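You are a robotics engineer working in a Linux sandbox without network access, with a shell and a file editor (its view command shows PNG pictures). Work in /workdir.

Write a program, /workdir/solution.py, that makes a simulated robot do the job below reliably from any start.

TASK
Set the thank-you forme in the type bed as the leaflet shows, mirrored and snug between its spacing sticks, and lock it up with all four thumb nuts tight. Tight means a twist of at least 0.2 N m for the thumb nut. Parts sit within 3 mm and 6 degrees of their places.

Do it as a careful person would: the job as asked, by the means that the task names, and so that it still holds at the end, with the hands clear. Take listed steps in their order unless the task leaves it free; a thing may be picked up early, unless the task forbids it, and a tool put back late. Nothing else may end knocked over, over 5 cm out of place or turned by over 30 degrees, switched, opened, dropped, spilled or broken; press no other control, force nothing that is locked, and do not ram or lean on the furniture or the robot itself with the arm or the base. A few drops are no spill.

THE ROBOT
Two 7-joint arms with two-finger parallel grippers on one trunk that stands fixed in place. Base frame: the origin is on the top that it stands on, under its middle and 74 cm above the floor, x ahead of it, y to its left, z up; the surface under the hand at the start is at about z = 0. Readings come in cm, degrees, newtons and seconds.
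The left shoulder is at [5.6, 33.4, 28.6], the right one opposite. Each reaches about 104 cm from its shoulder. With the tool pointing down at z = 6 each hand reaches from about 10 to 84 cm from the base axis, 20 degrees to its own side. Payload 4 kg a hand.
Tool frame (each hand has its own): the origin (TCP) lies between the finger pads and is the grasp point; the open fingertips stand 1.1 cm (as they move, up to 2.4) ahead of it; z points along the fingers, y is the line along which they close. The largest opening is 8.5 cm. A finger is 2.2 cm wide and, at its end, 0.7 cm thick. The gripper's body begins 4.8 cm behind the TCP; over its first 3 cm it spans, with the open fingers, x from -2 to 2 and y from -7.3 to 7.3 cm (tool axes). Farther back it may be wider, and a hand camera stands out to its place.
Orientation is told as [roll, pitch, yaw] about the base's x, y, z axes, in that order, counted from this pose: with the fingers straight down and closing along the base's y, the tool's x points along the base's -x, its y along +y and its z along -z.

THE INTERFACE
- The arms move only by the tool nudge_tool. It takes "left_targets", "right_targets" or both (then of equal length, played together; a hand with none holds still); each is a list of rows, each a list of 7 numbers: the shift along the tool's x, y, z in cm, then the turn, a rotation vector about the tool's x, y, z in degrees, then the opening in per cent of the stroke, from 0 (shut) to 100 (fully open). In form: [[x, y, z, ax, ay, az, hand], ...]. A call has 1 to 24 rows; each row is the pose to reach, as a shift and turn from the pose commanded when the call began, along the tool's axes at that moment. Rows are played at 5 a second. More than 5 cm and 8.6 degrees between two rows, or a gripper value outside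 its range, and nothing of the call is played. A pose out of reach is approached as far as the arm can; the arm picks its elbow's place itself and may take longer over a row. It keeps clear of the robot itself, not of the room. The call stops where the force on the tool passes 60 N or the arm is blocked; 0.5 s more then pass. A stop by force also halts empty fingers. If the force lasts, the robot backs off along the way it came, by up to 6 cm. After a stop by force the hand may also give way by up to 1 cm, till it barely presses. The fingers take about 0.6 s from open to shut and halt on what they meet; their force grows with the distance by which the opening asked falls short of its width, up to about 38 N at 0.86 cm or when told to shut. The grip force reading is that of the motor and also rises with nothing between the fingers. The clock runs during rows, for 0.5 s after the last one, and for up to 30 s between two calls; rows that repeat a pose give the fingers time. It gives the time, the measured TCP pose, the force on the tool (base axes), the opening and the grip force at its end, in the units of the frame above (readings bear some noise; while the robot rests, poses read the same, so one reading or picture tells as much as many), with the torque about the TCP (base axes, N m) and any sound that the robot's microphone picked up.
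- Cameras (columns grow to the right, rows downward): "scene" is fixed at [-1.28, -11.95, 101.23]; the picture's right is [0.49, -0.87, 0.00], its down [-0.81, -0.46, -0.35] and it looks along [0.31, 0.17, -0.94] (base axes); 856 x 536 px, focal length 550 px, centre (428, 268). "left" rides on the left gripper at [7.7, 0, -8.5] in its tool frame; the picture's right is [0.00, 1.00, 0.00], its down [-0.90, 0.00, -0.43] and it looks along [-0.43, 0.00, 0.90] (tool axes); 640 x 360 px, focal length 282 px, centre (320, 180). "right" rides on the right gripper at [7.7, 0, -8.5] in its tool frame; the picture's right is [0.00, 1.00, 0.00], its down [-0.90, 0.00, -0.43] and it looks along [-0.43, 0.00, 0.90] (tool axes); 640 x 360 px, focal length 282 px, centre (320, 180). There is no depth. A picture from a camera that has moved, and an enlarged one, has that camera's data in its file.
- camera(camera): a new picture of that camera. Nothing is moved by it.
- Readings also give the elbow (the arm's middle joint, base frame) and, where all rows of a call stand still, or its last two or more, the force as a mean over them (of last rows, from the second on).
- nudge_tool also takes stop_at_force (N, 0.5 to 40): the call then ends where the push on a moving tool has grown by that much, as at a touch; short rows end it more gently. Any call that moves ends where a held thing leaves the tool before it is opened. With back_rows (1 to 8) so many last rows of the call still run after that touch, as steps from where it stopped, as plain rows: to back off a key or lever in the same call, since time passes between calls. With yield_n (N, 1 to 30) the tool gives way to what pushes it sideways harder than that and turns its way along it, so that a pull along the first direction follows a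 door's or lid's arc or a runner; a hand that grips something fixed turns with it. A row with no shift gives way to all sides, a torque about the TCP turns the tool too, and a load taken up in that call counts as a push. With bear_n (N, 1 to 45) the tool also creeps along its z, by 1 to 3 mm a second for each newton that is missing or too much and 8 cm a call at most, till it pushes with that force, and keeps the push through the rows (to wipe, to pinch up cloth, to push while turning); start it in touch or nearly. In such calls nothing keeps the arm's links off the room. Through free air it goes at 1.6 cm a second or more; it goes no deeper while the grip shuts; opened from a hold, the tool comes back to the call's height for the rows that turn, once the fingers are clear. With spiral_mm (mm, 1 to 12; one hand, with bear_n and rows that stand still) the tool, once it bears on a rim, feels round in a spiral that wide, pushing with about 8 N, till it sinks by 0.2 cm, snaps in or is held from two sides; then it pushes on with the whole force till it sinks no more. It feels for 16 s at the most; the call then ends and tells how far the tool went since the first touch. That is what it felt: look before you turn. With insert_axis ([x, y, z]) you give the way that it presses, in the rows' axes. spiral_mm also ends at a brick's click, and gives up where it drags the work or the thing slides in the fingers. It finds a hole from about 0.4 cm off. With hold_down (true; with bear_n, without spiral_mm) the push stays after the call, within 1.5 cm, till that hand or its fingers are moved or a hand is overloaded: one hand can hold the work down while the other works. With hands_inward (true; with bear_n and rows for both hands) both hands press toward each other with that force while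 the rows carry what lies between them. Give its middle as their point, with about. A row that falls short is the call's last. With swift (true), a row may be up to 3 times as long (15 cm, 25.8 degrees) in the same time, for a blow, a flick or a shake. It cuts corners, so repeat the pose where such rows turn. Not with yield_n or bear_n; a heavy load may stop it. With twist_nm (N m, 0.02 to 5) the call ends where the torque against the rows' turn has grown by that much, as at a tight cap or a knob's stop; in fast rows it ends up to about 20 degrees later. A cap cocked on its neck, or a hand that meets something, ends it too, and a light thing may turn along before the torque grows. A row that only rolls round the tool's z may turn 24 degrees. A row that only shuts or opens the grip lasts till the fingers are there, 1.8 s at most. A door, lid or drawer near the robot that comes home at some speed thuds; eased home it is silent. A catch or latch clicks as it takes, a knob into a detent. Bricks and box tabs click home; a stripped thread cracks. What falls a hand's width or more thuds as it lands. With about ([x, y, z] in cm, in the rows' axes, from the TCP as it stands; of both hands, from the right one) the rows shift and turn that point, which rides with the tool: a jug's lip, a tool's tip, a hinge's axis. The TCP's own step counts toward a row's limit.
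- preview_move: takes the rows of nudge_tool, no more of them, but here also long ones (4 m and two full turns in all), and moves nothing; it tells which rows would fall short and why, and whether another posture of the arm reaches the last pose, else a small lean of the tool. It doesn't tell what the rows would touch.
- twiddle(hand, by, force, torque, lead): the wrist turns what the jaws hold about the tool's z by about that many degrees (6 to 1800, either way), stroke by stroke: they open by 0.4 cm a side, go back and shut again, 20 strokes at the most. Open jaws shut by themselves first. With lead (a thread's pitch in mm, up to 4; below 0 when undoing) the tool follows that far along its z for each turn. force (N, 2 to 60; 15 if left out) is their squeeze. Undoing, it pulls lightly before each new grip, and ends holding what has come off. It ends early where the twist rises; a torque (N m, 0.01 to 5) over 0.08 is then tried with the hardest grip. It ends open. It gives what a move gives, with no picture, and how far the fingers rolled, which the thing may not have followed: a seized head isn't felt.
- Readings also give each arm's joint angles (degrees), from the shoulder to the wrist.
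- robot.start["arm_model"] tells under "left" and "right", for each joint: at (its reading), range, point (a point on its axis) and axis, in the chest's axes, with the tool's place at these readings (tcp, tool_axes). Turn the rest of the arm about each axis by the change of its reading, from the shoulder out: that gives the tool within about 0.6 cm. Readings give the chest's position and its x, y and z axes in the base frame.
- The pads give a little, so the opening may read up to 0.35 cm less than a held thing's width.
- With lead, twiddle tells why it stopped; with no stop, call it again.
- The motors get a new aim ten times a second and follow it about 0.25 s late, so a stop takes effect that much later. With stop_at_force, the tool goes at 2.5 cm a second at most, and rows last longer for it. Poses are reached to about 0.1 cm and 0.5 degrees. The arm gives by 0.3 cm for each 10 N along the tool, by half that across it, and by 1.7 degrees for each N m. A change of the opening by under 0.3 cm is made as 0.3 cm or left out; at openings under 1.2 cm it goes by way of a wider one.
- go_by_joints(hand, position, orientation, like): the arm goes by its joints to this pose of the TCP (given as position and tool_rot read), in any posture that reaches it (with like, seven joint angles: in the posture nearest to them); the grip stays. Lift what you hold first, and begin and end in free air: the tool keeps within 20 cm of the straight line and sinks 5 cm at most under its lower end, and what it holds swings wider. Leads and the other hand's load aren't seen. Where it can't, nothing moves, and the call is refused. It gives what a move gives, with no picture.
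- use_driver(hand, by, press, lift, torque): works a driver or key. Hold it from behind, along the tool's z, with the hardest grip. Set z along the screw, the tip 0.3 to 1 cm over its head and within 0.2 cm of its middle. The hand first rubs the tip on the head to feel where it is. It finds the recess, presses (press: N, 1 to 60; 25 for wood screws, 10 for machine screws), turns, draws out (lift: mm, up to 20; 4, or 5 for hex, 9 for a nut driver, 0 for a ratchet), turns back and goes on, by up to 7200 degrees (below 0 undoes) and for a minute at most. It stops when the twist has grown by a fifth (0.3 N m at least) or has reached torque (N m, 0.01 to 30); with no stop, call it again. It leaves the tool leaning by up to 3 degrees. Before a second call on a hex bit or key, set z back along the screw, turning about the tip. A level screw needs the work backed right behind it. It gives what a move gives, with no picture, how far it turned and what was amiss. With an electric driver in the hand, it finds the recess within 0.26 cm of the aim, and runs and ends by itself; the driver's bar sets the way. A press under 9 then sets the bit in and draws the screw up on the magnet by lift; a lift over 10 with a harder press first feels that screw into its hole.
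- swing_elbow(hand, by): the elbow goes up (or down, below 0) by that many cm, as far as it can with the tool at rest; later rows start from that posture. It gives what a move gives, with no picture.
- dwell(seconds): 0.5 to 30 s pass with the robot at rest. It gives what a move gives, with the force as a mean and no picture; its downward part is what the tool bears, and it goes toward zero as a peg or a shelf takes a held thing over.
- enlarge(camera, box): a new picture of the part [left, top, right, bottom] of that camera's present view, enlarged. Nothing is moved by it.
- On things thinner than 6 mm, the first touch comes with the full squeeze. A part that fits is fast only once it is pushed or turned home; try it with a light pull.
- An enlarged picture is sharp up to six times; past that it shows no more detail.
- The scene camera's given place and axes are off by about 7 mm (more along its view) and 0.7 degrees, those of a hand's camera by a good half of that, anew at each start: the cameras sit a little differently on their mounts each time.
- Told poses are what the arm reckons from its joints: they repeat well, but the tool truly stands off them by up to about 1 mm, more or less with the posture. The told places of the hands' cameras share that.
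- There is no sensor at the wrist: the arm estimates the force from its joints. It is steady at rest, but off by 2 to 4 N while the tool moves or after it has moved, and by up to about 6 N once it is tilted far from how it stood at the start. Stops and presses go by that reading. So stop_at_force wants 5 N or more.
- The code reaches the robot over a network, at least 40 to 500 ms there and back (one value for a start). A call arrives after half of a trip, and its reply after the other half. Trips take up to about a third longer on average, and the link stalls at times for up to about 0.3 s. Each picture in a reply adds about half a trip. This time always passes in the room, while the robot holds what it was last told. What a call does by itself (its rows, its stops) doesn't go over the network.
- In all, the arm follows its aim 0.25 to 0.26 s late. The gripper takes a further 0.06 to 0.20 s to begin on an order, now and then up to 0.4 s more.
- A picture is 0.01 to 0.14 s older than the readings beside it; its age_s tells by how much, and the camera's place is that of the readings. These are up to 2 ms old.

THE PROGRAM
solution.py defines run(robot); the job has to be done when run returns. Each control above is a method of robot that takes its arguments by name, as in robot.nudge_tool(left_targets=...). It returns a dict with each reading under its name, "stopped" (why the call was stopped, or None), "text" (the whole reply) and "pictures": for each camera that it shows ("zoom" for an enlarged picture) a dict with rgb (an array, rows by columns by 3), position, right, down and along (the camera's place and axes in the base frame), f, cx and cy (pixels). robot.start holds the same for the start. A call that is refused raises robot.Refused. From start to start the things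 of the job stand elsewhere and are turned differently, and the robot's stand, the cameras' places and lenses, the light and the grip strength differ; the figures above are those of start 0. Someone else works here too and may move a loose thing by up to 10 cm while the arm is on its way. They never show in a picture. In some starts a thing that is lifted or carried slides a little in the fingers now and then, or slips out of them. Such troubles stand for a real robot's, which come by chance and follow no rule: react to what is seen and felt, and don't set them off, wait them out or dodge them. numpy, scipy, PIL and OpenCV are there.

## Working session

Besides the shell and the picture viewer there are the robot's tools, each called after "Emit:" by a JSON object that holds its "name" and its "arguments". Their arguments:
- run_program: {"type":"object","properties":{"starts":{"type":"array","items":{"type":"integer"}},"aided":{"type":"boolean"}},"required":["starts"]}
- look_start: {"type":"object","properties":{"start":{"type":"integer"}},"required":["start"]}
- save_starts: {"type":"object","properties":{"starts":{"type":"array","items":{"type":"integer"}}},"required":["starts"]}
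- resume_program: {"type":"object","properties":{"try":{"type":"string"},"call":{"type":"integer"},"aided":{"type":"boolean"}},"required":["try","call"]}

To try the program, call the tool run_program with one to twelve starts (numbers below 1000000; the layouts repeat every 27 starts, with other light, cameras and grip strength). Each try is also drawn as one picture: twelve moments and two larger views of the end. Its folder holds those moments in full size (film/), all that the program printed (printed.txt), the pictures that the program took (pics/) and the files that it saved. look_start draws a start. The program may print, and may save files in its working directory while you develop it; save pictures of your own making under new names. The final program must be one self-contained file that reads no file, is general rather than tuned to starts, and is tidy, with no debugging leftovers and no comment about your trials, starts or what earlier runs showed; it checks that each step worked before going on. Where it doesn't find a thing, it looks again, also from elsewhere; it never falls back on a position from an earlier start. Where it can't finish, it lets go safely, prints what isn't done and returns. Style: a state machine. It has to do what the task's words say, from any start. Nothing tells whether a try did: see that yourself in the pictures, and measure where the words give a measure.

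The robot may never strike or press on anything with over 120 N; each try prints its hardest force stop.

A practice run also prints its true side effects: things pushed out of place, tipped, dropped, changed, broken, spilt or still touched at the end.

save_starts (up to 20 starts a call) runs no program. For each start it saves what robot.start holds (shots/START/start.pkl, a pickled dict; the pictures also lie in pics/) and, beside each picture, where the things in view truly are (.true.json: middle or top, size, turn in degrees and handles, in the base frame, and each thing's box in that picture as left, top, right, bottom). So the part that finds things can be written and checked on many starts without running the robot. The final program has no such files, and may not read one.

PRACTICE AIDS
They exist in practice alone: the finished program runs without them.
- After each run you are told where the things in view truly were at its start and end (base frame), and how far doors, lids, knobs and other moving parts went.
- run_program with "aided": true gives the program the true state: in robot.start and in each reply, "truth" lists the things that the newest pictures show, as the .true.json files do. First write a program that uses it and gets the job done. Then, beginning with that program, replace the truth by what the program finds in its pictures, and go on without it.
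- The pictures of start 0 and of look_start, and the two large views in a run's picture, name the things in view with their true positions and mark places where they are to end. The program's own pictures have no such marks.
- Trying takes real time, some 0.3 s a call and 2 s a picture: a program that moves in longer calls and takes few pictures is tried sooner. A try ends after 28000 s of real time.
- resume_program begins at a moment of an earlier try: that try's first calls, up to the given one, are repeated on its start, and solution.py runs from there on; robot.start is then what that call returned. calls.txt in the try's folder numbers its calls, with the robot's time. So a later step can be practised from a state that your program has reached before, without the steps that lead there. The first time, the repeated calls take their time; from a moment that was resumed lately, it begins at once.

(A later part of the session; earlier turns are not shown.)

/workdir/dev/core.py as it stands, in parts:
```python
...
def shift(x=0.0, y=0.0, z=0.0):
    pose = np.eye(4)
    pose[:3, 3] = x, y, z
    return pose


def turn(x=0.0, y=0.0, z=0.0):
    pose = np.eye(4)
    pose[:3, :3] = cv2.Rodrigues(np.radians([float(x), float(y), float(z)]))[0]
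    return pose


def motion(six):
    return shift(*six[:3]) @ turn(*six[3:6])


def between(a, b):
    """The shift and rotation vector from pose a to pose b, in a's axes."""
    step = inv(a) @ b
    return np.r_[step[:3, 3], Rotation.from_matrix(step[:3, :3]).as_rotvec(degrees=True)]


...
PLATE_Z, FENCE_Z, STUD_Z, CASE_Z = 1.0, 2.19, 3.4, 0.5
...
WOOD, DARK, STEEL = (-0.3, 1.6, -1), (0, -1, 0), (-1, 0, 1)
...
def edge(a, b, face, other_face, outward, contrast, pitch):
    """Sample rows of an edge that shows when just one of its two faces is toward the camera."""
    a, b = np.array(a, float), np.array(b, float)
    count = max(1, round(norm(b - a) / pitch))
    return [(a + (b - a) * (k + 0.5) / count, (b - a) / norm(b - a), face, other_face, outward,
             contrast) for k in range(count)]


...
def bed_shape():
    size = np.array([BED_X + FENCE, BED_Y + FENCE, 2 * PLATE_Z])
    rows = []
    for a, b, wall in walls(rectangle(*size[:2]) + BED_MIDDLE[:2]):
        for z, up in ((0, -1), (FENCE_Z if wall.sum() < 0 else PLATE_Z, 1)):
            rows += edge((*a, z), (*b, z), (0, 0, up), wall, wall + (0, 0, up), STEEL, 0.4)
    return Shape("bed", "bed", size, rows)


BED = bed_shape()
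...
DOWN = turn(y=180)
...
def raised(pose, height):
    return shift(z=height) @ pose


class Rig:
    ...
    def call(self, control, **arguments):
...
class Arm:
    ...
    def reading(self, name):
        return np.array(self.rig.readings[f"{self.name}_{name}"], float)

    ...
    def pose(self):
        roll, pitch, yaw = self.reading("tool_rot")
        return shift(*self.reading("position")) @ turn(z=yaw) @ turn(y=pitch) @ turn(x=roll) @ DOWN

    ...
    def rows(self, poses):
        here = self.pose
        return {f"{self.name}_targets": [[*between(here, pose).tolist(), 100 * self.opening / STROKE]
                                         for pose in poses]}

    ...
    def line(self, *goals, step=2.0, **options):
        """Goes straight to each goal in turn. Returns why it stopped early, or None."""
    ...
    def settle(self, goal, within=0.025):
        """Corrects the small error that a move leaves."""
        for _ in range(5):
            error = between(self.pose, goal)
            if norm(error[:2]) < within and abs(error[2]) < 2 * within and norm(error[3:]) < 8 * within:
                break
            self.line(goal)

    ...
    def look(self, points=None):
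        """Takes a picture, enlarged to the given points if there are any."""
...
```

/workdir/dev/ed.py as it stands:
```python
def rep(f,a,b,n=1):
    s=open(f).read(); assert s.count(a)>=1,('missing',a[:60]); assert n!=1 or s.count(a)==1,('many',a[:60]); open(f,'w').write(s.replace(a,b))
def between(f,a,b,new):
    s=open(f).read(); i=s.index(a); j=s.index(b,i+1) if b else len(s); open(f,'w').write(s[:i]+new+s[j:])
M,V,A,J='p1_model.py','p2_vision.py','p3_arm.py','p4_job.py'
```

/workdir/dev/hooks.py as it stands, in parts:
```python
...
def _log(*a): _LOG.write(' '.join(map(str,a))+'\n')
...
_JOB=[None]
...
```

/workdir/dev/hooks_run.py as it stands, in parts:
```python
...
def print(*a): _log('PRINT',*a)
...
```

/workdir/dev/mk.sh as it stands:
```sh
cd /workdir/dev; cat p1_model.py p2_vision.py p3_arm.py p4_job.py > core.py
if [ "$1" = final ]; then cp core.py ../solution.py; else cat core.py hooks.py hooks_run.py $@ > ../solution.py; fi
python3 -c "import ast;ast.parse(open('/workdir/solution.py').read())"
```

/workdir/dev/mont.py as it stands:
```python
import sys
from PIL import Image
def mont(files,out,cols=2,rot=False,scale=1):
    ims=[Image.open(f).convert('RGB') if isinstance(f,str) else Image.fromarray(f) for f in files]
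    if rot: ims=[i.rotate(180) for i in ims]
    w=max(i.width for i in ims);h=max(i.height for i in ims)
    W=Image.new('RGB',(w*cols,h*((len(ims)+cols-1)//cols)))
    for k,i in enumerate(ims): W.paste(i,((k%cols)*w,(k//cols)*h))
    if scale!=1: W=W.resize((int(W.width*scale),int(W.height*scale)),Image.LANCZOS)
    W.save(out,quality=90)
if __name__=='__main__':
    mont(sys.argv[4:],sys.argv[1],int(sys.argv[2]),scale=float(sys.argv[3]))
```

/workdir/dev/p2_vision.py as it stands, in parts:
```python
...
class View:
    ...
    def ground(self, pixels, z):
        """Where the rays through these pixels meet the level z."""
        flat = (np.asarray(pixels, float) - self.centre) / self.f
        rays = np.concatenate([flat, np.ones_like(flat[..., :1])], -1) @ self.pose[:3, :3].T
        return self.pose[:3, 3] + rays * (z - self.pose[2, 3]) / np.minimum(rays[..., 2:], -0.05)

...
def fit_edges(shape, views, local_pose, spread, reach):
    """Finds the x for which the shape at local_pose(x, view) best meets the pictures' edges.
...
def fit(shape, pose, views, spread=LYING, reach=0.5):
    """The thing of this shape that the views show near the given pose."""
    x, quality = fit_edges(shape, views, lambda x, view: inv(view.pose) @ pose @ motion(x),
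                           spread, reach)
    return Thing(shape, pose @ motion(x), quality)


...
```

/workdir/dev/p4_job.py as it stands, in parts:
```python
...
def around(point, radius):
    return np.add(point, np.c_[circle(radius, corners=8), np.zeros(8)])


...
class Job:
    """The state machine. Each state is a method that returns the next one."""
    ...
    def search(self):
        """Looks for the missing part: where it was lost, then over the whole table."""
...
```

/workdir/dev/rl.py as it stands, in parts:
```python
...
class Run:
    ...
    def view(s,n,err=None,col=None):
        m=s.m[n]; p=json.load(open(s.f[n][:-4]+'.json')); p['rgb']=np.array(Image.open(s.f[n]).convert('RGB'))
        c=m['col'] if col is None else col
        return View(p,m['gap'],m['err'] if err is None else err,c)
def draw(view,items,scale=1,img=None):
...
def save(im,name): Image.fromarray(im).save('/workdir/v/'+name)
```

View /workdir/runs/009_start0/film.png

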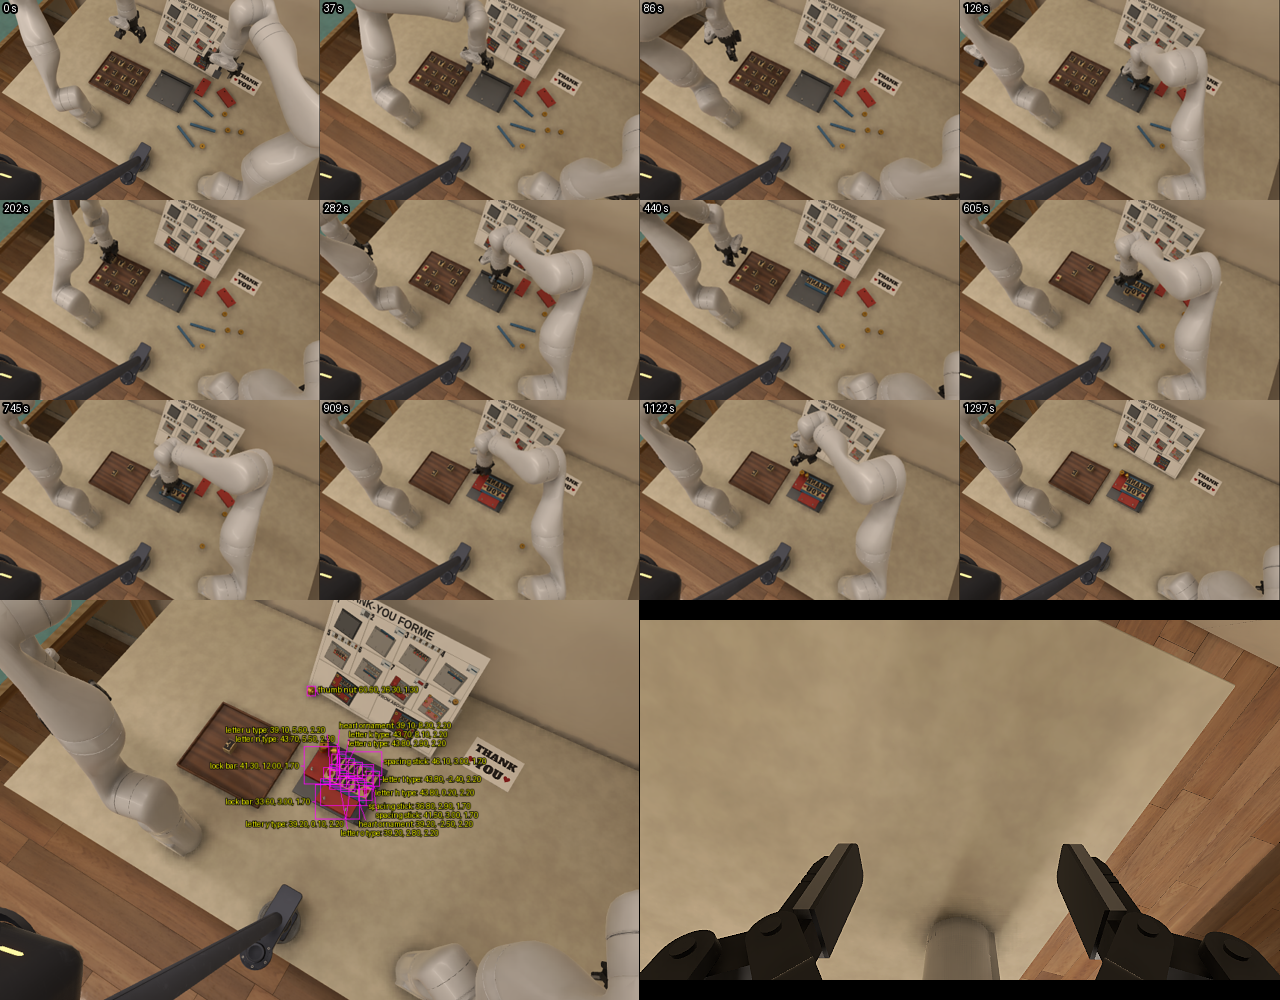

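```bash
cd /workdir/runs/009_start0 && awk '/STATE pick thumb nut 1/{f=1} f{print} /#561 real/{exit}' log.txt | cut -c1-250
```

```text
STATE pick thumb nut 1 #511 real 656
   #512 nudge r n11  [41.58,-25.88,10.78] [0.1,0.1,-154.1] [0.8,-0.2,0.7] 3.85 q [-14 118  37   4] t839  
   #513 nudge r n5  [41.59,-25.79,5.83] [0.2,0.2,-154.0] [0.9,-0.7,0.0] 3.85 q [-11 121  28   2] t841  
   #514 look right f730
 seen thumb nut (41.56 -25.97 0.80 y56.0 t0.0) q0.68 
   #515 nudge r n11 {'stop_at_force': 8} [41.51,-25.97,2.78] [-0.4,0.1,-154.1] [0.7,-1.6,1.5] 3.85 q [-10 122  23   2] t844  
   #516 nudge r n3  [41.64,-25.95,2.9] [0.2,-0.4,-153.6] [0.9,-1.5,0.4] 3.85 q [ -9 122  24   1] t846  
   #517 nudge r n3  [41.53,-25.97,2.87] [0.2,0.1,-154.1] [0.3,-0.8,1.4] 3.85 q [ -9 122  23   1] t847  
   #518 nudge r n3  [41.53,-25.95,2.85] [-0.1,0.1,-154.0] [0.7,-1.4,0.6] 2.48 q [ -9 122  23   2] t848  
STATE carry thumb nut 1 #518 real 662
   #519 nudge r n6  [41.5,-25.97,7.48] [-0.2,0.1,-154.0] [0.0,0.5,-0.2] 2.48 q [-12 120  31   4] t850  
   #520 nudge r n18  [44.57,13.15,7.33] [0.0,-0.1,-120.3] [0.1,-1.9,0.5] 2.48 q [-19  68  61  -2] t855  
   #521 look right f838
  fit measure_hold thumb nut [-0.37, -0.04, 0.39, 0.03, -7.51, -0.01] q0.85
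 hold False thumb nut (44.35 12.85 4.89 y89.9 t7.6) q0.00 
STATE start_nut thumb nut 1 #521 real 668
   #522 look right f392
  fit look_at_bed bed [-0.35, -0.02, 0.01, -0.0, -0.0, 0.02] q0.91
   #523 nudge r n4  [44.64,12.94,6.97] [0.2,7.6,-119.7] [-0.3,-1.2,1.1] 2.48 q [-20  80  46  -3] t857  
   #524 nudge r n3  [44.68,12.84,6.95] [0.2,7.6,-120.2] [0.2,-0.9,1.2] 2.48 q [-19  80  46  -3] t858  
   #525 nudge r n3  [44.55,12.88,6.89] [-0.1,7.2,-120.3] [0.4,-0.4,0.8] 2.48 q [-20  79  47  -3] t860  
   #526 nudge r n3  [44.63,12.88,6.92] [-0.3,7.9,-119.8] [0.6,-1.8,1.1] 2.48 q [-20  80  46  -2] t861  
   #527 nudge r n3  [44.62,12.89,6.9] [0.2,7.6,-120.2] [0.1,-1.8,1.1] 2.48 q [-19  80  46  -3] t862  
   #528 nudge r n9 {'stop_at_force': 5} [44.59,12.87,6.35] [-0.1,7.2,-120.2] [-0.9,-1.9,2.4] 2.48 q [-19  79  46  -3] t864 stopped in row 8 (right hand): the force on the tool changed by as much as was asked; the  
STATE tighten thumb nut 1 #528 real 677
   #529 twidd r n0 {'by': 1800, 'lead': 1, 'torque': 0.4} [44.38,12.81,7.03] [-0.6,7.2,-125.2] [0.9,-1.9,-0.1] 0.0 q [-15  80  46  -5] t909 the grip shut on nothing {'fingers rolled': 418.0, 'strokes': 4}
   #530 nudge r n7  [44.41,12.79,15.08] [-0.6,7.2,-125.2] [0.7,-0.8,-1.2] 0.0 q [-16  75  57  -3] t911  
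STATE check thumb nut 1 #530 real 728
   #531 look right f384
  fit look_at_bed bed [0.16, -0.0, -0.01, -0.0, 0.0, -0.05] q0.89
   #532 look right f975
  fit check thumb nut [0.01, 0.12, 0.0, 0.01, 0.0, -4.15] q0.33
STATE search thumb nut 1 #532 real 729
   #533 nudge r n4  [44.16,11.74,20.11] [2.2,12.0,-119.8] [0.6,-0.9,1.6] 8.5 q [-18  80  54   1] t913  
   #534 look right f308
   #535 nudge r n5  [35.02,6.83,20.09] [1.1,11.9,-120.1] [0.5,-0.2,-0.3] 8.5 q [-20  99  46  -4] t915  
   #536 look right f309
   #537 nudge r n9  [31.85,34.38,20.06] [-1.8,11.7,-120.2] [-0.5,-2.1,0.1] 8.5 q [-16  39  74 -14] t918  
   #538 look right f311
   #539 nudge r n14  [35.89,-15.18,20.0] [-0.4,12.0,-149.9] [0.8,-0.7,0.2] 8.5 q [ -9 124  38  -2] t922  
   #540 look right f307
 case (33.28 33.57 0.00 y91.0 t0.0) found ['E', 'R', 'b nut']
  thing thumb nut (21.01 -22.92 0.80 y23.9 t0.0) q0.83 ~thumb n d(-0.09 -0.02 -0.00) y-82 tilt0
STATE choose thumb nut 1 #540 real 737
 plan left start_nut cost 0 w2.5 open 3.9 (21.01 -22.92 2.84 y-66.1 t0.0) -> (44.57 13.02 3.09 y90.0 t0.0)
STATE pick thumb nut 1 #540 real 737
   #541 nudge r n16  [15.98,-60.25,20.01] [-0.3,-0.1,110.0] [1.8,0.3,-0.2] 8.5 q [ 40 123  52   7] t927  
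   #542 nudge l n22  [19.54,2.0,13.55] [0.1,0.0,119.9] [-0.1,-0.5,1.3] 3.81 q [  4 121  40  -4] t932  
   #543 nudge l n8  [20.94,-22.83,10.82] [-0.2,-0.2,113.9] [-0.5,0.1,0.9] 3.81 q [ 2 73 60 -8] t934  
   #544 nudge l n5  [21.1,-22.98,5.83] [0.2,0.3,113.9] [-0.1,-0.2,1.3] 3.81 q [ 2 76 53 -7] t936  
   #545 look left f843
 seen thumb nut (21.07 -22.93 0.80 y23.9 t0.0) q0.69 ~thumb n d(-0.03 -0.03 -0.00) y-82 tilt0
   #546 nudge l n10 {'stop_at_force': 8} [21.04,-22.89,2.86] [-0.2,-0.2,113.9] [0.7,-0.9,1.6] 3.81 q [ 2 76 51 -8] t939  
   #547 nudge l n3  [21.04,-22.9,2.87] [-0.2,-0.2,113.9] [0.7,-1.0,1.7] 2.52 q [ 2 76 51 -8] t941  
STATE carry thumb nut 1 #547 real 745
   #548 nudge l n6  [21.1,-22.89,7.51] [-0.2,-0.2,113.9] [-0.1,-1.1,-1.1] 2.52 q [ 2 75 56 -8] t942  
   #549 nudge l n21  [44.48,13.0,7.33] [0.1,0.2,180.0] [-0.5,-1.8,-0.3] 2.52 q [ 18 108  39 -12] t947  
   #550 look left f948
  fit measure_hold thumb nut [0.29, 0.02, -0.35, 0.13, 2.4, -0.0] q0.80
 hold False thumb nut (44.82 12.98 5.61 y90.0 t2.6) q0.00 ~thumb n d(0.32 -0.02 0.41) y-82 tilt1
STATE start_nut thumb nut 1 #550 real 751
   #551 look left f387
  fit look_at_bed bed [0.18, 0.05, 0.01, -0.0, 0.0, 0.01] q0.58
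   #552 nudge l n3  [44.55,13.01,7.28] [0.6,-2.1,-180.0] [-1.1,-0.9,21.7] 2.52 q [ 17 106  42 -11] t949  
   #553 nudge l n3  [44.51,13.03,6.81] [0.3,-2.2,-180.0] [-1.2,-2.1,33.4] 2.45 q [ 17 106  41 -11] t950  
   #554 nudge l n3  [44.5,13.02,6.79] [0.2,-1.8,180.0] [-0.8,-4.0,44.5] 2.45 q [ 17 106  41 -11] t952  
   #555 nudge l n3  [44.5,13.02,6.78] [0.1,-1.8,179.9] [0.2,-4.8,55.6] 2.45 q [ 17 106  41 -11] t953  
   #556 nudge l n3  [44.48,13.03,6.82] [0.1,-1.6,179.9] [-1.0,-0.3,3.5] 2.45 q [ 17 106  41 -12] t954 stopped in row 2 (left hand): the force on the tool passed its limit at 65 N (the readings {'stops so far': '1, the hardest at 65 N'}
   #557 nudge l n13 {'stop_at_force': 5} [44.48,13.03,6.83] [0.2,-1.6,179.9] [-0.1,-1.0,1.8] 2.45 q [ 17 106  41 -12] t955 stopped in row 3 (left hand): the force on the tool changed by as much as was asked; the c {'stops so far': '1, the hardest at 
PRINT start_nut: the nut did not go onto its stud
STATE recover thumb nut 1 #557 real 773
   #558 nudge l n17 {'stop_at_force': 6} [44.46,13.03,6.83] [0.2,-1.7,179.9] [-0.1,-0.6,3.0] 2.45 q [ 16 106  41 -12] t957 stopped in row 3 (left hand): the force on the tool changed by as much as was asked; the c {'stops so far': '1, the hardest at 
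   #559 nudge l n3  [44.47,13.03,6.83] [0.2,-1.7,179.9] [0.5,-0.6,1.5] 3.25 q [ 16 106  41 -12] t958  {'stops so far': '1, the hardest at 65 N'}
   #560 nudge l n5  [44.54,13.03,11.0] [0.2,-1.6,179.9] [-0.3,-0.5,-0.7] 3.25 q [ 18 104  47 -14] t960  {'stops so far': '1, the hardest at 65 N'}
   #561 nudge l n3  [44.54,13.04,10.97] [0.2,-1.7,179.9] [-0.5,-0.6,-0.5] 8.5 q [ 18 104  47 -14] t962  {'stops so far': '1, the hardest at 65 N'}
STATE search thumb nut 1 #561 real 779
```

```bash
cd /workdir/dev && python3 -c "
from rl import *
r=Run(9)
bed=shift(46.67,-3.61)@turn(z=89.9)
ims=[draw(r.view(n),[(BED,bed)]) for n in (514,521,522,532,545,550)]
mont(ims,'/workdir/v/a.png',2)"
```

```text
(no output)
```

View /workdir/v/a.png

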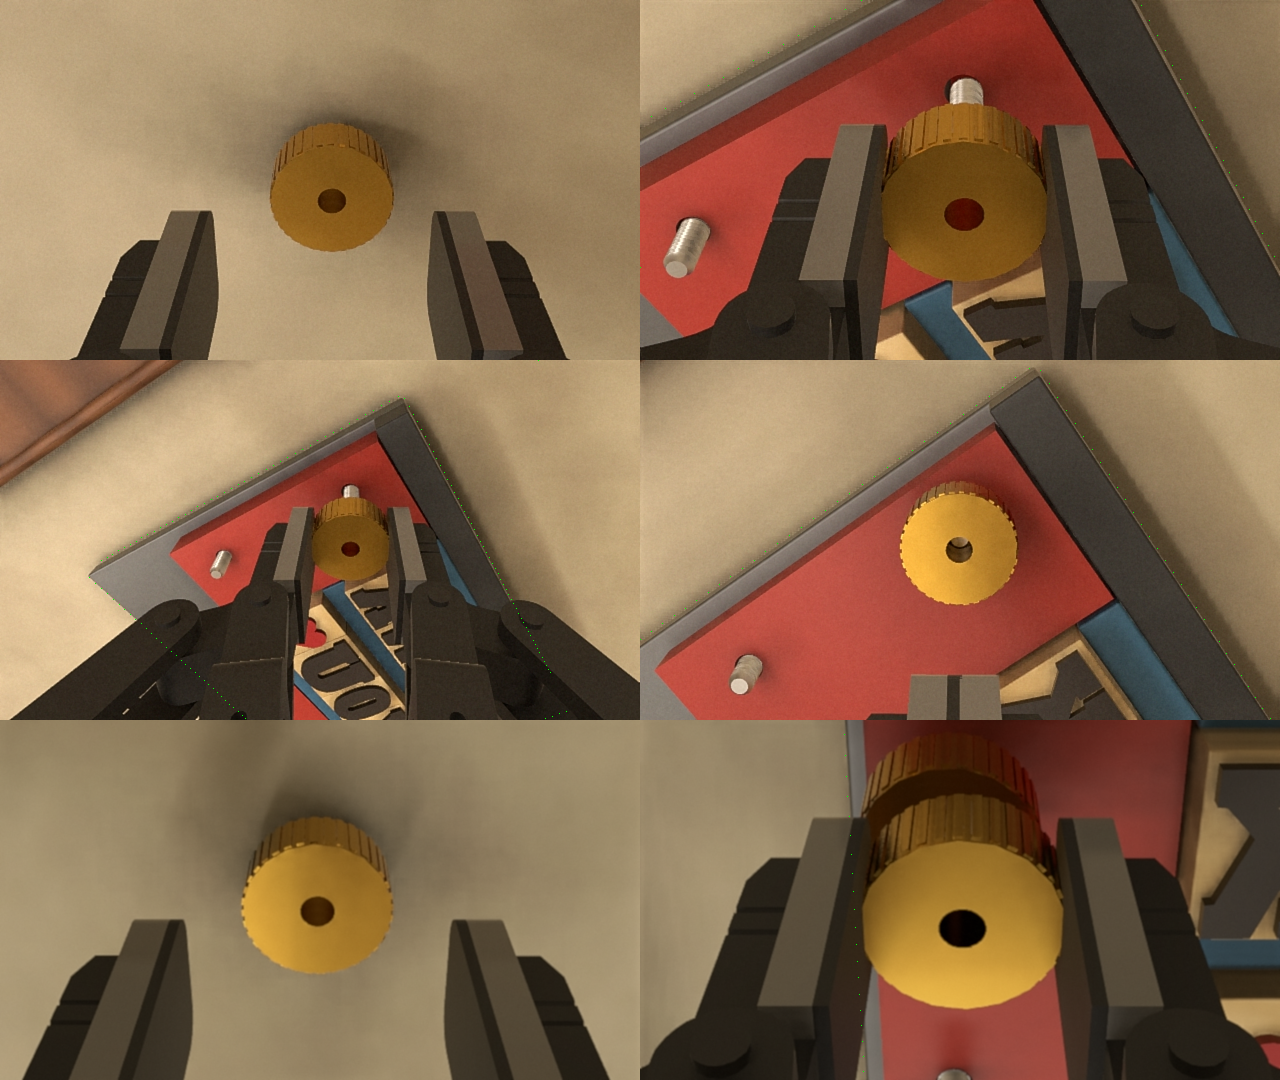

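```bash
cd /workdir/dev && python3 -c "
from rl import *
r=Run(9)
print([t for t in r.m[545]['truth'] if 'nut' in t['name']],[t for t in r.m[550]['truth'] if 'nut' in t['name']])
bed=shift(46.67,-3.61)@turn(z=89.9)
v=r.view(522); b=fit(BED,bed,[v],(0.1,0.1,0.03,0.02,0.02,0.1),0.3); print(between(bed,b.pose))
a=draw(v,[(BED,bed),(BED,b.pose,(0,255,255))],3)[100:800,200:1500]
b=cv2.resize(r.view(545).rgb[80:270,220:420].astype(np.uint8),None,fx=3,fy=3,interpolation=cv2.INTER_CUBIC)
c=cv2.resize(r.view(532).rgb[100:260,240:400].astype(np.uint8),None,fx=3.5,fy=3.5,interpolation=cv2.INTER_CUBIC)
o=np.zeros((1270,1300,3),np.uint8);o[:700]=a;o[700:,:600]=b;o[700:1260,600:1160]=c
save(o,'a.png')"
```

```text
[{'name': 'thumb nut', 'centre': [21.1, -22.9, 0.8], 'size': [2.5, 2.5, 1.6], 'yaw': -74.0, 'tilt': 0, 'foot_top_z': [0.0, 1.6]}] [{'name': 'thumb nut', 'centre': [44.5, 13.0, 5.2], 'size': [2.5, 2.5, 1.6], 'yaw': -8.0, 'tilt': 1, 'foot_top_z': [4.4, 6.1]}]
[-0.35452067  0.018724    0.00598596  0.00039942 -0.00087645  0.08508467]
```

View /workdir/v/a.png

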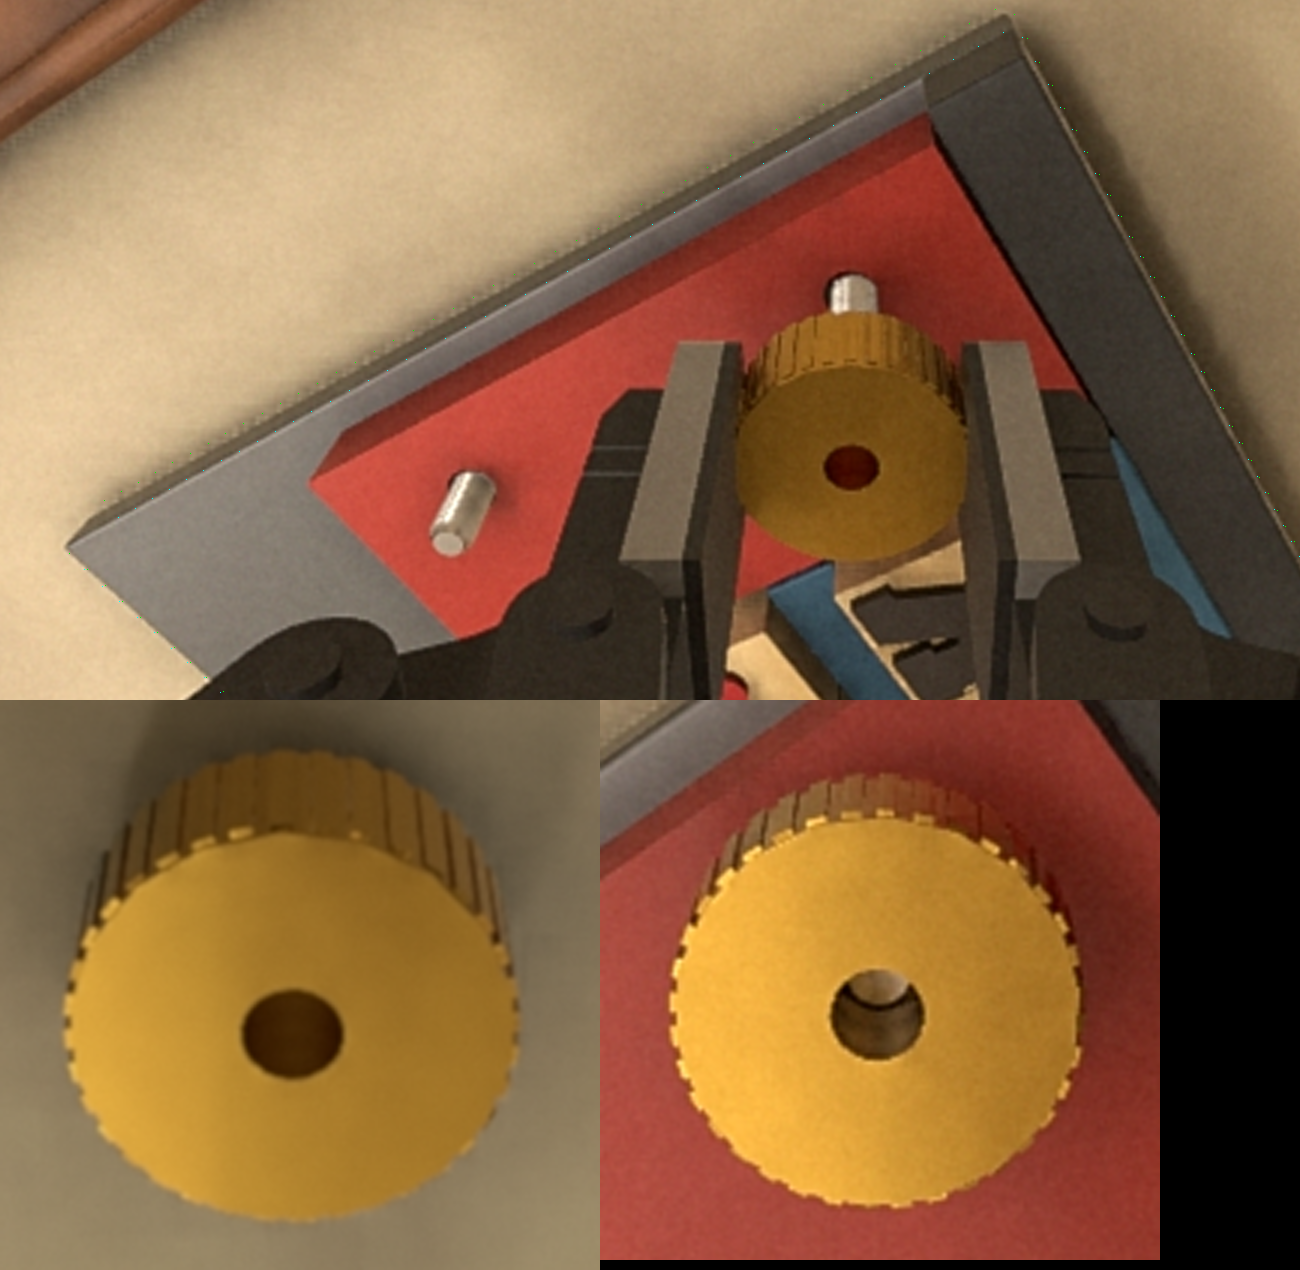

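```bash
cd /workdir/dev && python3 - <<'E'
from ed import *
rep(M,'''        for z, up in ((0, -1), (FENCE_Z if wall.sum() < 0 else PLATE_Z, 1)):
            rows += edge((*a, z), (*b, z), (0, 0, up), wall, wall + (0, 0, up), STEEL, 0.4)
''','''        z = FENCE_Z if wall.sum() < 0 else PLATE_Z
        rows += edge((*a, z), (*b, z), (0, 0, 1), (0, 0, 0), wall, STEEL, 0.4)
''')
E
sh mk.sh; cat > t2.py <<'E'
from rl import *
r=Run(9)
v=r.view(545)
f=lambda x,y:(220+(x+.5)/3-.5,80+(y-700+.5)/3-.5)
print(norm(v.ground(f(65,1020),1.55)-v.ground(f(519,1020),1.55)),norm(v.ground(f(242,1033),1.6)-v.ground(f(344,1033),1.6)))
bed=shift(46.67,-3.61)@turn(z=89.9)
E={}
for arm in ('right','left'):
    ns=[n for n in r.m if 2<n<30 and r.m[n]['arm']==arm]
    views=[r.view(n) for n in ns]
    x,q=fit_edges(BED, views, lambda x, view: inv(view.pose @ motion(x[6:])) @ bed @ motion(x),(2, 2, 0.01, 0.02, 0.02, 5, 0.4, 0.4, 0.6, 0.4, 0.4, 0.4), 1.5)
    print(arm,x.round(2),q); E[arm]=motion(x[6:])
out=[]
import re
L=open(r.dir+'/log.txt').read().split('\n')
for a,b in zip(L,L[1:]):
    if 'fit look_at_bed' in b:
        n=int(re.search(r'#(\d+)',a)[1]); v=r.view(n,err=E[r.m[n]['arm']])
        b=fit(BED,bed,[v],(0.1,0.1,0.03,0.02,0.02,0.1),0.3); out.append([n,*between(bed,b.pose)[[0,1,2,5]],b.quality])
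out=np.array(out); np.set_printoptions(suppress=True,precision=2,linewidth=200); print(out.T)
E
python3 t2.py
```

```text
2.546448525704485 0.5712370234435167
right [-0.03  0.   -0.    0.    0.    0.18  0.01  0.25 -0.2  -0.13 -0.07 -0.15] 0.8437893969168883
left [ 0.   -0.01 -0.   -0.    0.    0.11  0.09  0.24  0.59 -0.07  0.16 -0.14] 0.8638846884492657
[[ 81.    92.   106.   119.   139.   148.   170.   181.   195.   203.   219.   227.   241.   252.   269.   277.   294.   303.   321.   330.   347.   355.   397.   406.   435.   443.   458.   469.
  480.   489.   501.   510.   522.   531.   551.   580.   604.   636.  ]
 [ -0.06  -0.06  -0.05  -0.08   0.01  -0.05  -0.06  -0.04  -0.12  -0.11  -0.08  -0.09  -0.03  -0.02   0.05   0.02  -0.04  -0.03  -0.03  -0.    -0.04  -0.03  -0.08  -0.09  -0.09  -0.08  -0.01  -0.01
   -0.05  -0.     0.03  -0.02  -0.03  -0.05  -0.01   0.     0.02  -0.01]
 [  0.02   0.02   0.04   0.05   0.01   0.02   0.03   0.05   0.04   0.02   0.03   0.01   0.04   0.05   0.01   0.03   0.01   0.05   0.03   0.04   0.06   0.03   0.02   0.03   0.03   0.03   0.04   0.06
   -0.11  -0.08   0.     0.04  -0.01   0.03   0.08   0.05   0.06   0.  ]
 [  0.     0.    -0.02  -0.02   0.     0.    -0.02  -0.03  -0.02  -0.02  -0.02  -0.02   0.01  -0.01   0.     0.01   0.01   0.01   0.01   0.     0.    -0.02  -0.01  -0.02  -0.01  -0.01   0.02   0.02
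    0.01   0.05   0.02   0.01  -0.    -0.     0.01   0.     0.01  -0.02]
 [  0.09   0.07   0.07   0.06  -0.03   0.09   0.09   0.09   0.11   0.1    0.1    0.09   0.1    0.09   0.04   0.05   0.07   0.09   0.09   0.08   0.1    0.11   0.08   0.11   0.11   0.1    0.09   0.08
    0.09   0.09   0.03   0.01   0.08   0.01   0.03   0.06   0.04   0.15]
 [  0.91   0.73   0.87   0.87   0.8    0.89   0.81   0.82   0.84   0.86   0.83   0.79   0.88   0.86   0.78   0.86   0.91   0.94   0.86   0.82   0.8    0.88   0.74   0.82   0.84   0.78   0.9    0.86
    0.5    0.9    0.45   0.85   0.92   0.9    0.7    0.71   0.74   0.75]]
```

```bash
cd /workdir/dev && cat > x1.py <<'E'
def run(robot):
    job=_JOB[0]=Job(robot); arm=job.rig.arms[1]; arm.opening=0.0
    job.bed=shift(46.67,-3.61)@turn(z=89.9)
    R=turn(z=-120)@DOWN
    res=[]
    for dx,dy in [(0,0)]+[(d,0) for d in (-0.4,-0.3,-0.2,-0.1,0.1,0.2,0.3,0.4)]+[(0,d) for d in (-0.4,-0.3,-0.2,-0.1,0.1,0.2,0.3,0.4)]:
        p=shift(44.6+dx,13.2+dy,2.84)@R
        arm.line(raised(p,3.7)); arm.settle(raised(p,3.65),0.04); a=arm.pose[:3,3]
        st=arm.line(raised(p,3.0),step=0.15)
        b=arm.pose[:3,3]
        _log('RES',dx,dy,(a-p[:3,3]).round(2),(b-p[:3,3]).round(2),arm.reading('wrist_force'),arm.reading('moment'))
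        arm.line(raised(arm.pose,0.7),step=0.3)
    arm.look(around(arm.pose[:3,3]-(0,0,2),2))
E
sh mk.sh x1.py
```

```text
(no output)
```

Emit:
{"name": "resume_program", "arguments": {"try": "009_start0", "call": 520, "aided": true}}

```text
start 0: the program ran to its end; ended at 1025 s after 117 calls; force stops 0; side effects: tf nut is still touched; picture: runs/010_start0/film.png
truly, at the start (base frame, cm): spacing stick middle [21.5, -13.6, 0.7], turned -115.0 degrees; letter t type middle [33.3, 30.8, 1.7], turned -89.0 degrees; letter h type middle [40.1, 42.9, 1.7], turned 91.0 degrees; letter a type middle [26.4, 24.7, 1.7], turned -86.0 degrees; letter n type middle [26.2, 36.7, 1.7], turned -89.0 degrees; letter k type middle [40.4, 24.9, 1.7], turned 89.0 degrees; spacing stick middle [29.7, -19.1, 0.7], turned -78.0 degrees; heart ornament middle [33.1, 42.8, 1.7], turned -93.0 degrees; letter y type middle [40.2, 36.9, 1.7], turned -89.0 degrees; letter o type middle [26.3, 30.7, 1.7], turned -87.0 degrees; letter u type middle [33.4, 24.8, 1.7], turned 91.0 degrees; heart ornament middle [26.1, 42.7, 1.7], turned 95.0 degrees; spacing stick middle [39.3, -14.9, 0.7], turned -105.0 degrees; lock bar middle [50.0, -9.5, 0.7], turned 177.0 degrees; lock bar middle [50.8, -23.0, 0.7], turned 60.0 degrees; thumb nut middle [21.1, -22.9, 0.8], turned -74.0 degrees
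truly, at the end (base frame, cm): spacing stick middle [36.8, 2.9, 1.7], turned -90.0 degrees; letter t type middle [43.8, -2.4, 2.2], turned -90.0 degrees; letter h type middle [43.8, 0.2, 2.2], turned -90.0 degrees; letter a type middle [43.8, 2.9, 2.2], turned -90.0 degrees; letter n type middle [43.8, 5.5, 2.2], turned -90.0 degrees; letter k type middle [43.8, 8.1, 2.2], turned -90.0 degrees; spacing stick middle [41.5, 3.0, 1.7], turned -90.0 degrees; heart ornament middle [39.2, -2.5, 2.2], turned -90.0 degrees; letter y type middle [39.2, 0.1, 2.2], turned -90.0 degrees; letter o type middle [39.2, 2.8, 2.2], turned -90.0 degrees; letter u type middle [39.2, 5.6, 2.2], turned -90.0 degrees; heart ornament middle [39.1, 8.3, 2.2], turned -90.0 degrees; spacing stick middle [46.1, 2.9, 1.7], turned -90.0 degrees; lock bar middle [41.4, 12.0, 1.7], turned -180.0 degrees; lock bar middle [33.6, 3.0, 1.7], turned -89.0 degrees; thumb nut middle [21.1, -22.9, 0.8], turned -74.0 degrees
```

```bash
cd /workdir/runs/010_start0 && grep RES log.txt; head -12 log.txt | cut -c1-150
```

```text
RES 0 0 [-0.01 -0.07  3.68] [-0.02 -0.07  2.9 ] [ 1.1 -4.  -0.3] [ 0.1   0.01 -0.06]
RES -0.4 0 [-0.02  0.01  3.7 ] [0.02 0.05 3.51] [-1.8 -2.6 10.5] [ 0.14  0.12 -0.02]
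RES -0.3 0 [-0.03  0.    3.69] [-0.01  0.02  3.5 ] [-1.4 -2.2  8.1] [-0.24  0.17 -0.13]
RES -0.2 0 [-0.1   0.02  3.64] [0.05 0.08 3.51] [-2.5 -1.6  9.3] [-0.2   0.19 -0.31]
RES -0.1 0 [0.01 0.01 3.64] [ 0.07 -0.02  3.01] [ 1.2 -1.3 -0.3] [-0.17  0.04 -0.36]
RES 0.1 0 [ 0.02 -0.01  3.64] [-0.1  -0.04  2.88] [-2.5 -2.8 -2.7] [ 0.16 -0.07 -0.31]
RES 0.2 0 [0.06 0.04 3.64] [-0.    0.04  3.5 ] [-0.4 -4.1  8.9] [ 0.28  0.18 -0.46]
RES 0.3 0 [-0.08  0.02  3.68] [-0.03  0.08  3.5 ] [-2.6 -2.5  7.9] [ 0.13  0.08 -0.26]
RES 0.4 0 [-0.02  0.02  3.67] [0.02 0.07 3.48] [-2. -2.  9.] [ 0.03  0.21 -0.23]
RES 0 -0.4 [ 0.   -0.02  3.68] [ 0.01 -0.01  3.47] [-2.7 -3.8  8.6] [0.1  0.14 0.02]
RES 0 -0.3 [-0.02 -0.03  3.7 ] [0.1  0.08 3.5 ] [-1.9 -4.2  8.2] [ 0.3  -0.06 -0.22]
RES 0 -0.2 [ 0.06 -0.1   3.65] [0.01 0.14 2.88] [ 0.3  1.2 -0.9] [ 0.04  0.04 -0.12]
RES 0 -0.1 [ 0.02 -0.01  3.67] [-0.05 -0.01  3.04] [-0.1 -2.   1.8] [ 0.43 -0.12 -0.2 ]
RES 0 0.1 [0.06 0.03 3.62] [0.05 0.03 3.5 ] [-1.8 -3.3  8.5] [ 0.2  -0.01 -0.44]
RES 0 0.2 [0.03 0.04 3.67] [-0.01  0.    3.5 ] [-2.  -2.2  8.8] [-0.05  0.   -0.31]
RES 0 0.3 [0.  0.  3.7] [-0.01  0.03  3.5 ] [-2.5 -2.   8.3] [-0.03 -0.06 -0.29]
RES 0 0.4 [-0.01  0.01  3.64] [0.01 0.03 3.5 ] [-0.7 -2.8  9.4] [-0.13  0.24 -0.35]
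   #1 nudge r n3  [44.66,13.18,6.56] [0.0,-0.1,-119.8] [0.9,-1.1,-0.1] 2.48 q [-19  68  60  -1] t856  
   #2 nudge r n3  [44.66,13.18,6.56] [0.0,-0.1,-119.8] [1.0,-1.1,-0.2] 2.48 q [-19  68  60  -1] t857  
   #3 nudge r n3  [44.61,13.27,6.43] [0.3,0.3,-120.3] [1.4,-3.2,-0.7] 2.48 q [-19  69  59  -2] t859  
   #4 nudge r n3  [44.59,13.15,6.49] [-0.4,0.1,-119.8] [1.1,-2.5,-0.9] 2.48 q [-20  69  60  -1] t860  
   #5 nudge r n3  [44.56,13.24,6.45] [0.0,-0.1,-119.8] [0.6,-2.6,0.3] 2.48 q [-19  68  60  -2] t861  
   #6 nudge r n3  [44.59,13.13,6.52] [0.0,-0.1,-120.3] [0.3,-1.6,0.6] 2.48 q [-19  68  60  -2] t862  
   #7 nudge r n7  [44.58,13.13,5.74] [0.1,-0.2,-120.3] [1.1,-4.0,-0.3] 2.48 q [-19  69  59  -2] t864  
RES 0 0 [-0.01 -0.07  3.68] [-0.02 -0.07  2.9 ] [ 1.1 -4.  -0.3] [ 0.1   0.01 -0.06]
   #8 nudge r n5  [44.58,13.28,6.59] [0.3,0.2,-119.8] [0.5,-1.4,-0.2] 2.48 q [-19  69  60  -2] t866  
   #9 nudge r n3  [44.23,13.2,6.54] [0.0,-0.2,-120.3] [-0.1,-1.3,0.5] 2.48 q [-19  69  60  -2] t868  
   #10 nudge r n3  [44.24,13.19,6.49] [-0.4,0.0,-119.8] [0.2,-0.2,0.6] 2.48 q [-19  69  59  -1] t869  
   #11 nudge r n3  [44.13,13.2,6.49] [0.3,0.2,-119.8] [0.6,-0.3,0.9] 2.48 q [-19  70  59  -2] t870  
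```

```bash
cd /workdir/dev && cat > x1.py <<'E'
def run(robot):
    job=_JOB[0]=Job(robot); arm=job.rig.arms[1]; arm.opening=0.0
    job.bed=shift(46.67,-3.61)@turn(z=89.9)
    R=turn(z=-120)@DOWN
    for dx,dy,mm in [(0.2,0,4),(-0.2,0,4),(0,0.3,4),(0,-0.3,4),(0.3,0.3,6),(-0.4,0,6),(0,0,4),(0.15,0.15,4)]:
        p=shift(44.6+dx,13.1+dy,2.84)@R
        arm.line(raised(arm.pose,6.55-arm.pose[2,3]),raised(p,3.7),step=0.3); a=arm.pose[:3,3]
        st=arm.line(raised(p,3.15),step=0.15); z=arm.pose[2,3]-2.84
        r=job.rig.call('nudge_tool',**arm.rows([arm.pose]*3),bear_n=6,spiral_mm=mm)
        b=arm.pose[:3,3]
        _log('RES',dx,dy,(a-p[:3,3]).round(2),'%.2f'%z,(b-(44.6,13.1,2.84)).round(2),arm.reading('wrist_force'),arm.reading('tool_rot'),r['clock'],r['stopped'])
    arm.look(around(arm.pose[:3,3]-(0,0,2),2))
    for tq in (0.3,0.3,0.3,0.5,0.8,1.2,2,3):
        r=job.rig.call('twiddle',hand='right',by=1800 if tq==0.3 else 200,lead=1,torque=tq)
        _log('RES',tq,r['text'][:700] if tq>0.3 else r['stopped'])
        arm.look(around(arm.pose[:3,3]-(0,0,2),2))
    _pickle.dump(_VIEWS,open('views.pkl','wb'))
E
sh mk.sh x1.py
```

```text
(no output)
```

Emit:
{"name": "resume_program", "arguments": {"try": "009_start0", "call": 520, "aided": true}}

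```text
start 0: the program ran to its end; ended at 1245 s after 41 calls; force stops 0; side effects: none; picture: runs/011_start0/film.png
truly, at the start (base frame, cm): spacing stick middle [21.5, -13.6, 0.7], turned -115.0 degrees; letter t type middle [33.3, 30.8, 1.7], turned -89.0 degrees; letter h type middle [40.1, 42.9, 1.7], turned 91.0 degrees; letter a type middle [26.4, 24.7, 1.7], turned -86.0 degrees; letter n type middle [26.2, 36.7, 1.7], turned -89.0 degrees; letter k type middle [40.4, 24.9, 1.7], turned 89.0 degrees; spacing stick middle [29.7, -19.1, 0.7], turned -78.0 degrees; heart ornament middle [33.1, 42.8, 1.7], turned -93.0 degrees; letter y type middle [40.2, 36.9, 1.7], turned -89.0 degrees; letter o type middle [26.3, 30.7, 1.7], turned -87.0 degrees; letter u type middle [33.4, 24.8, 1.7], turned 91.0 degrees; heart ornament middle [26.1, 42.7, 1.7], turned 95.0 degrees; spacing stick middle [39.3, -14.9, 0.7], turned -105.0 degrees; lock bar middle [50.0, -9.5, 0.7], turned 177.0 degrees; lock bar middle [50.8, -23.0, 0.7], turned 60.0 degrees; thumb nut middle [21.1, -22.9, 0.8], turned -74.0 degrees
truly, at the end (base frame, cm): spacing stick middle [36.8, 2.9, 1.7], turned -89.0 degrees; letter t type middle [43.7, -2.3, 2.2], turned -89.0 degrees; letter h type middle [43.7, 0.3, 2.2], turned -89.0 degrees; letter a type middle [43.7, 3.0, 2.2], turned -89.0 degrees; letter n type middle [43.6, 5.6, 2.2], turned -89.0 degrees; letter k type middle [43.6, 8.2, 2.2], turned -89.0 degrees; spacing stick middle [41.4, 3.0, 1.7], turned -89.0 degrees; heart ornament middle [39.1, -2.5, 2.2], turned -89.0 degrees; letter y type middle [39.1, 0.1, 2.2], turned -89.0 degrees; letter o type middle [39.1, 2.8, 2.2], turned -89.0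 degrees; letter u type middle [39.0, 5.6, 2.2], turned -89.0 degrees; heart ornament middle [39.0, 8.3, 2.2], turned -89.0 degrees; spacing stick middle [46.0, 3.0, 1.7], turned -89.0 degrees; lock bar middle [41.2, 12.1, 1.7], turned -179.0 degrees; lock bar middle [33.5, 2.9, 1.7], turned -89.0 degrees; thumb nut middle [21.1, -22.9, 0.8], turned -74.0 degrees
```

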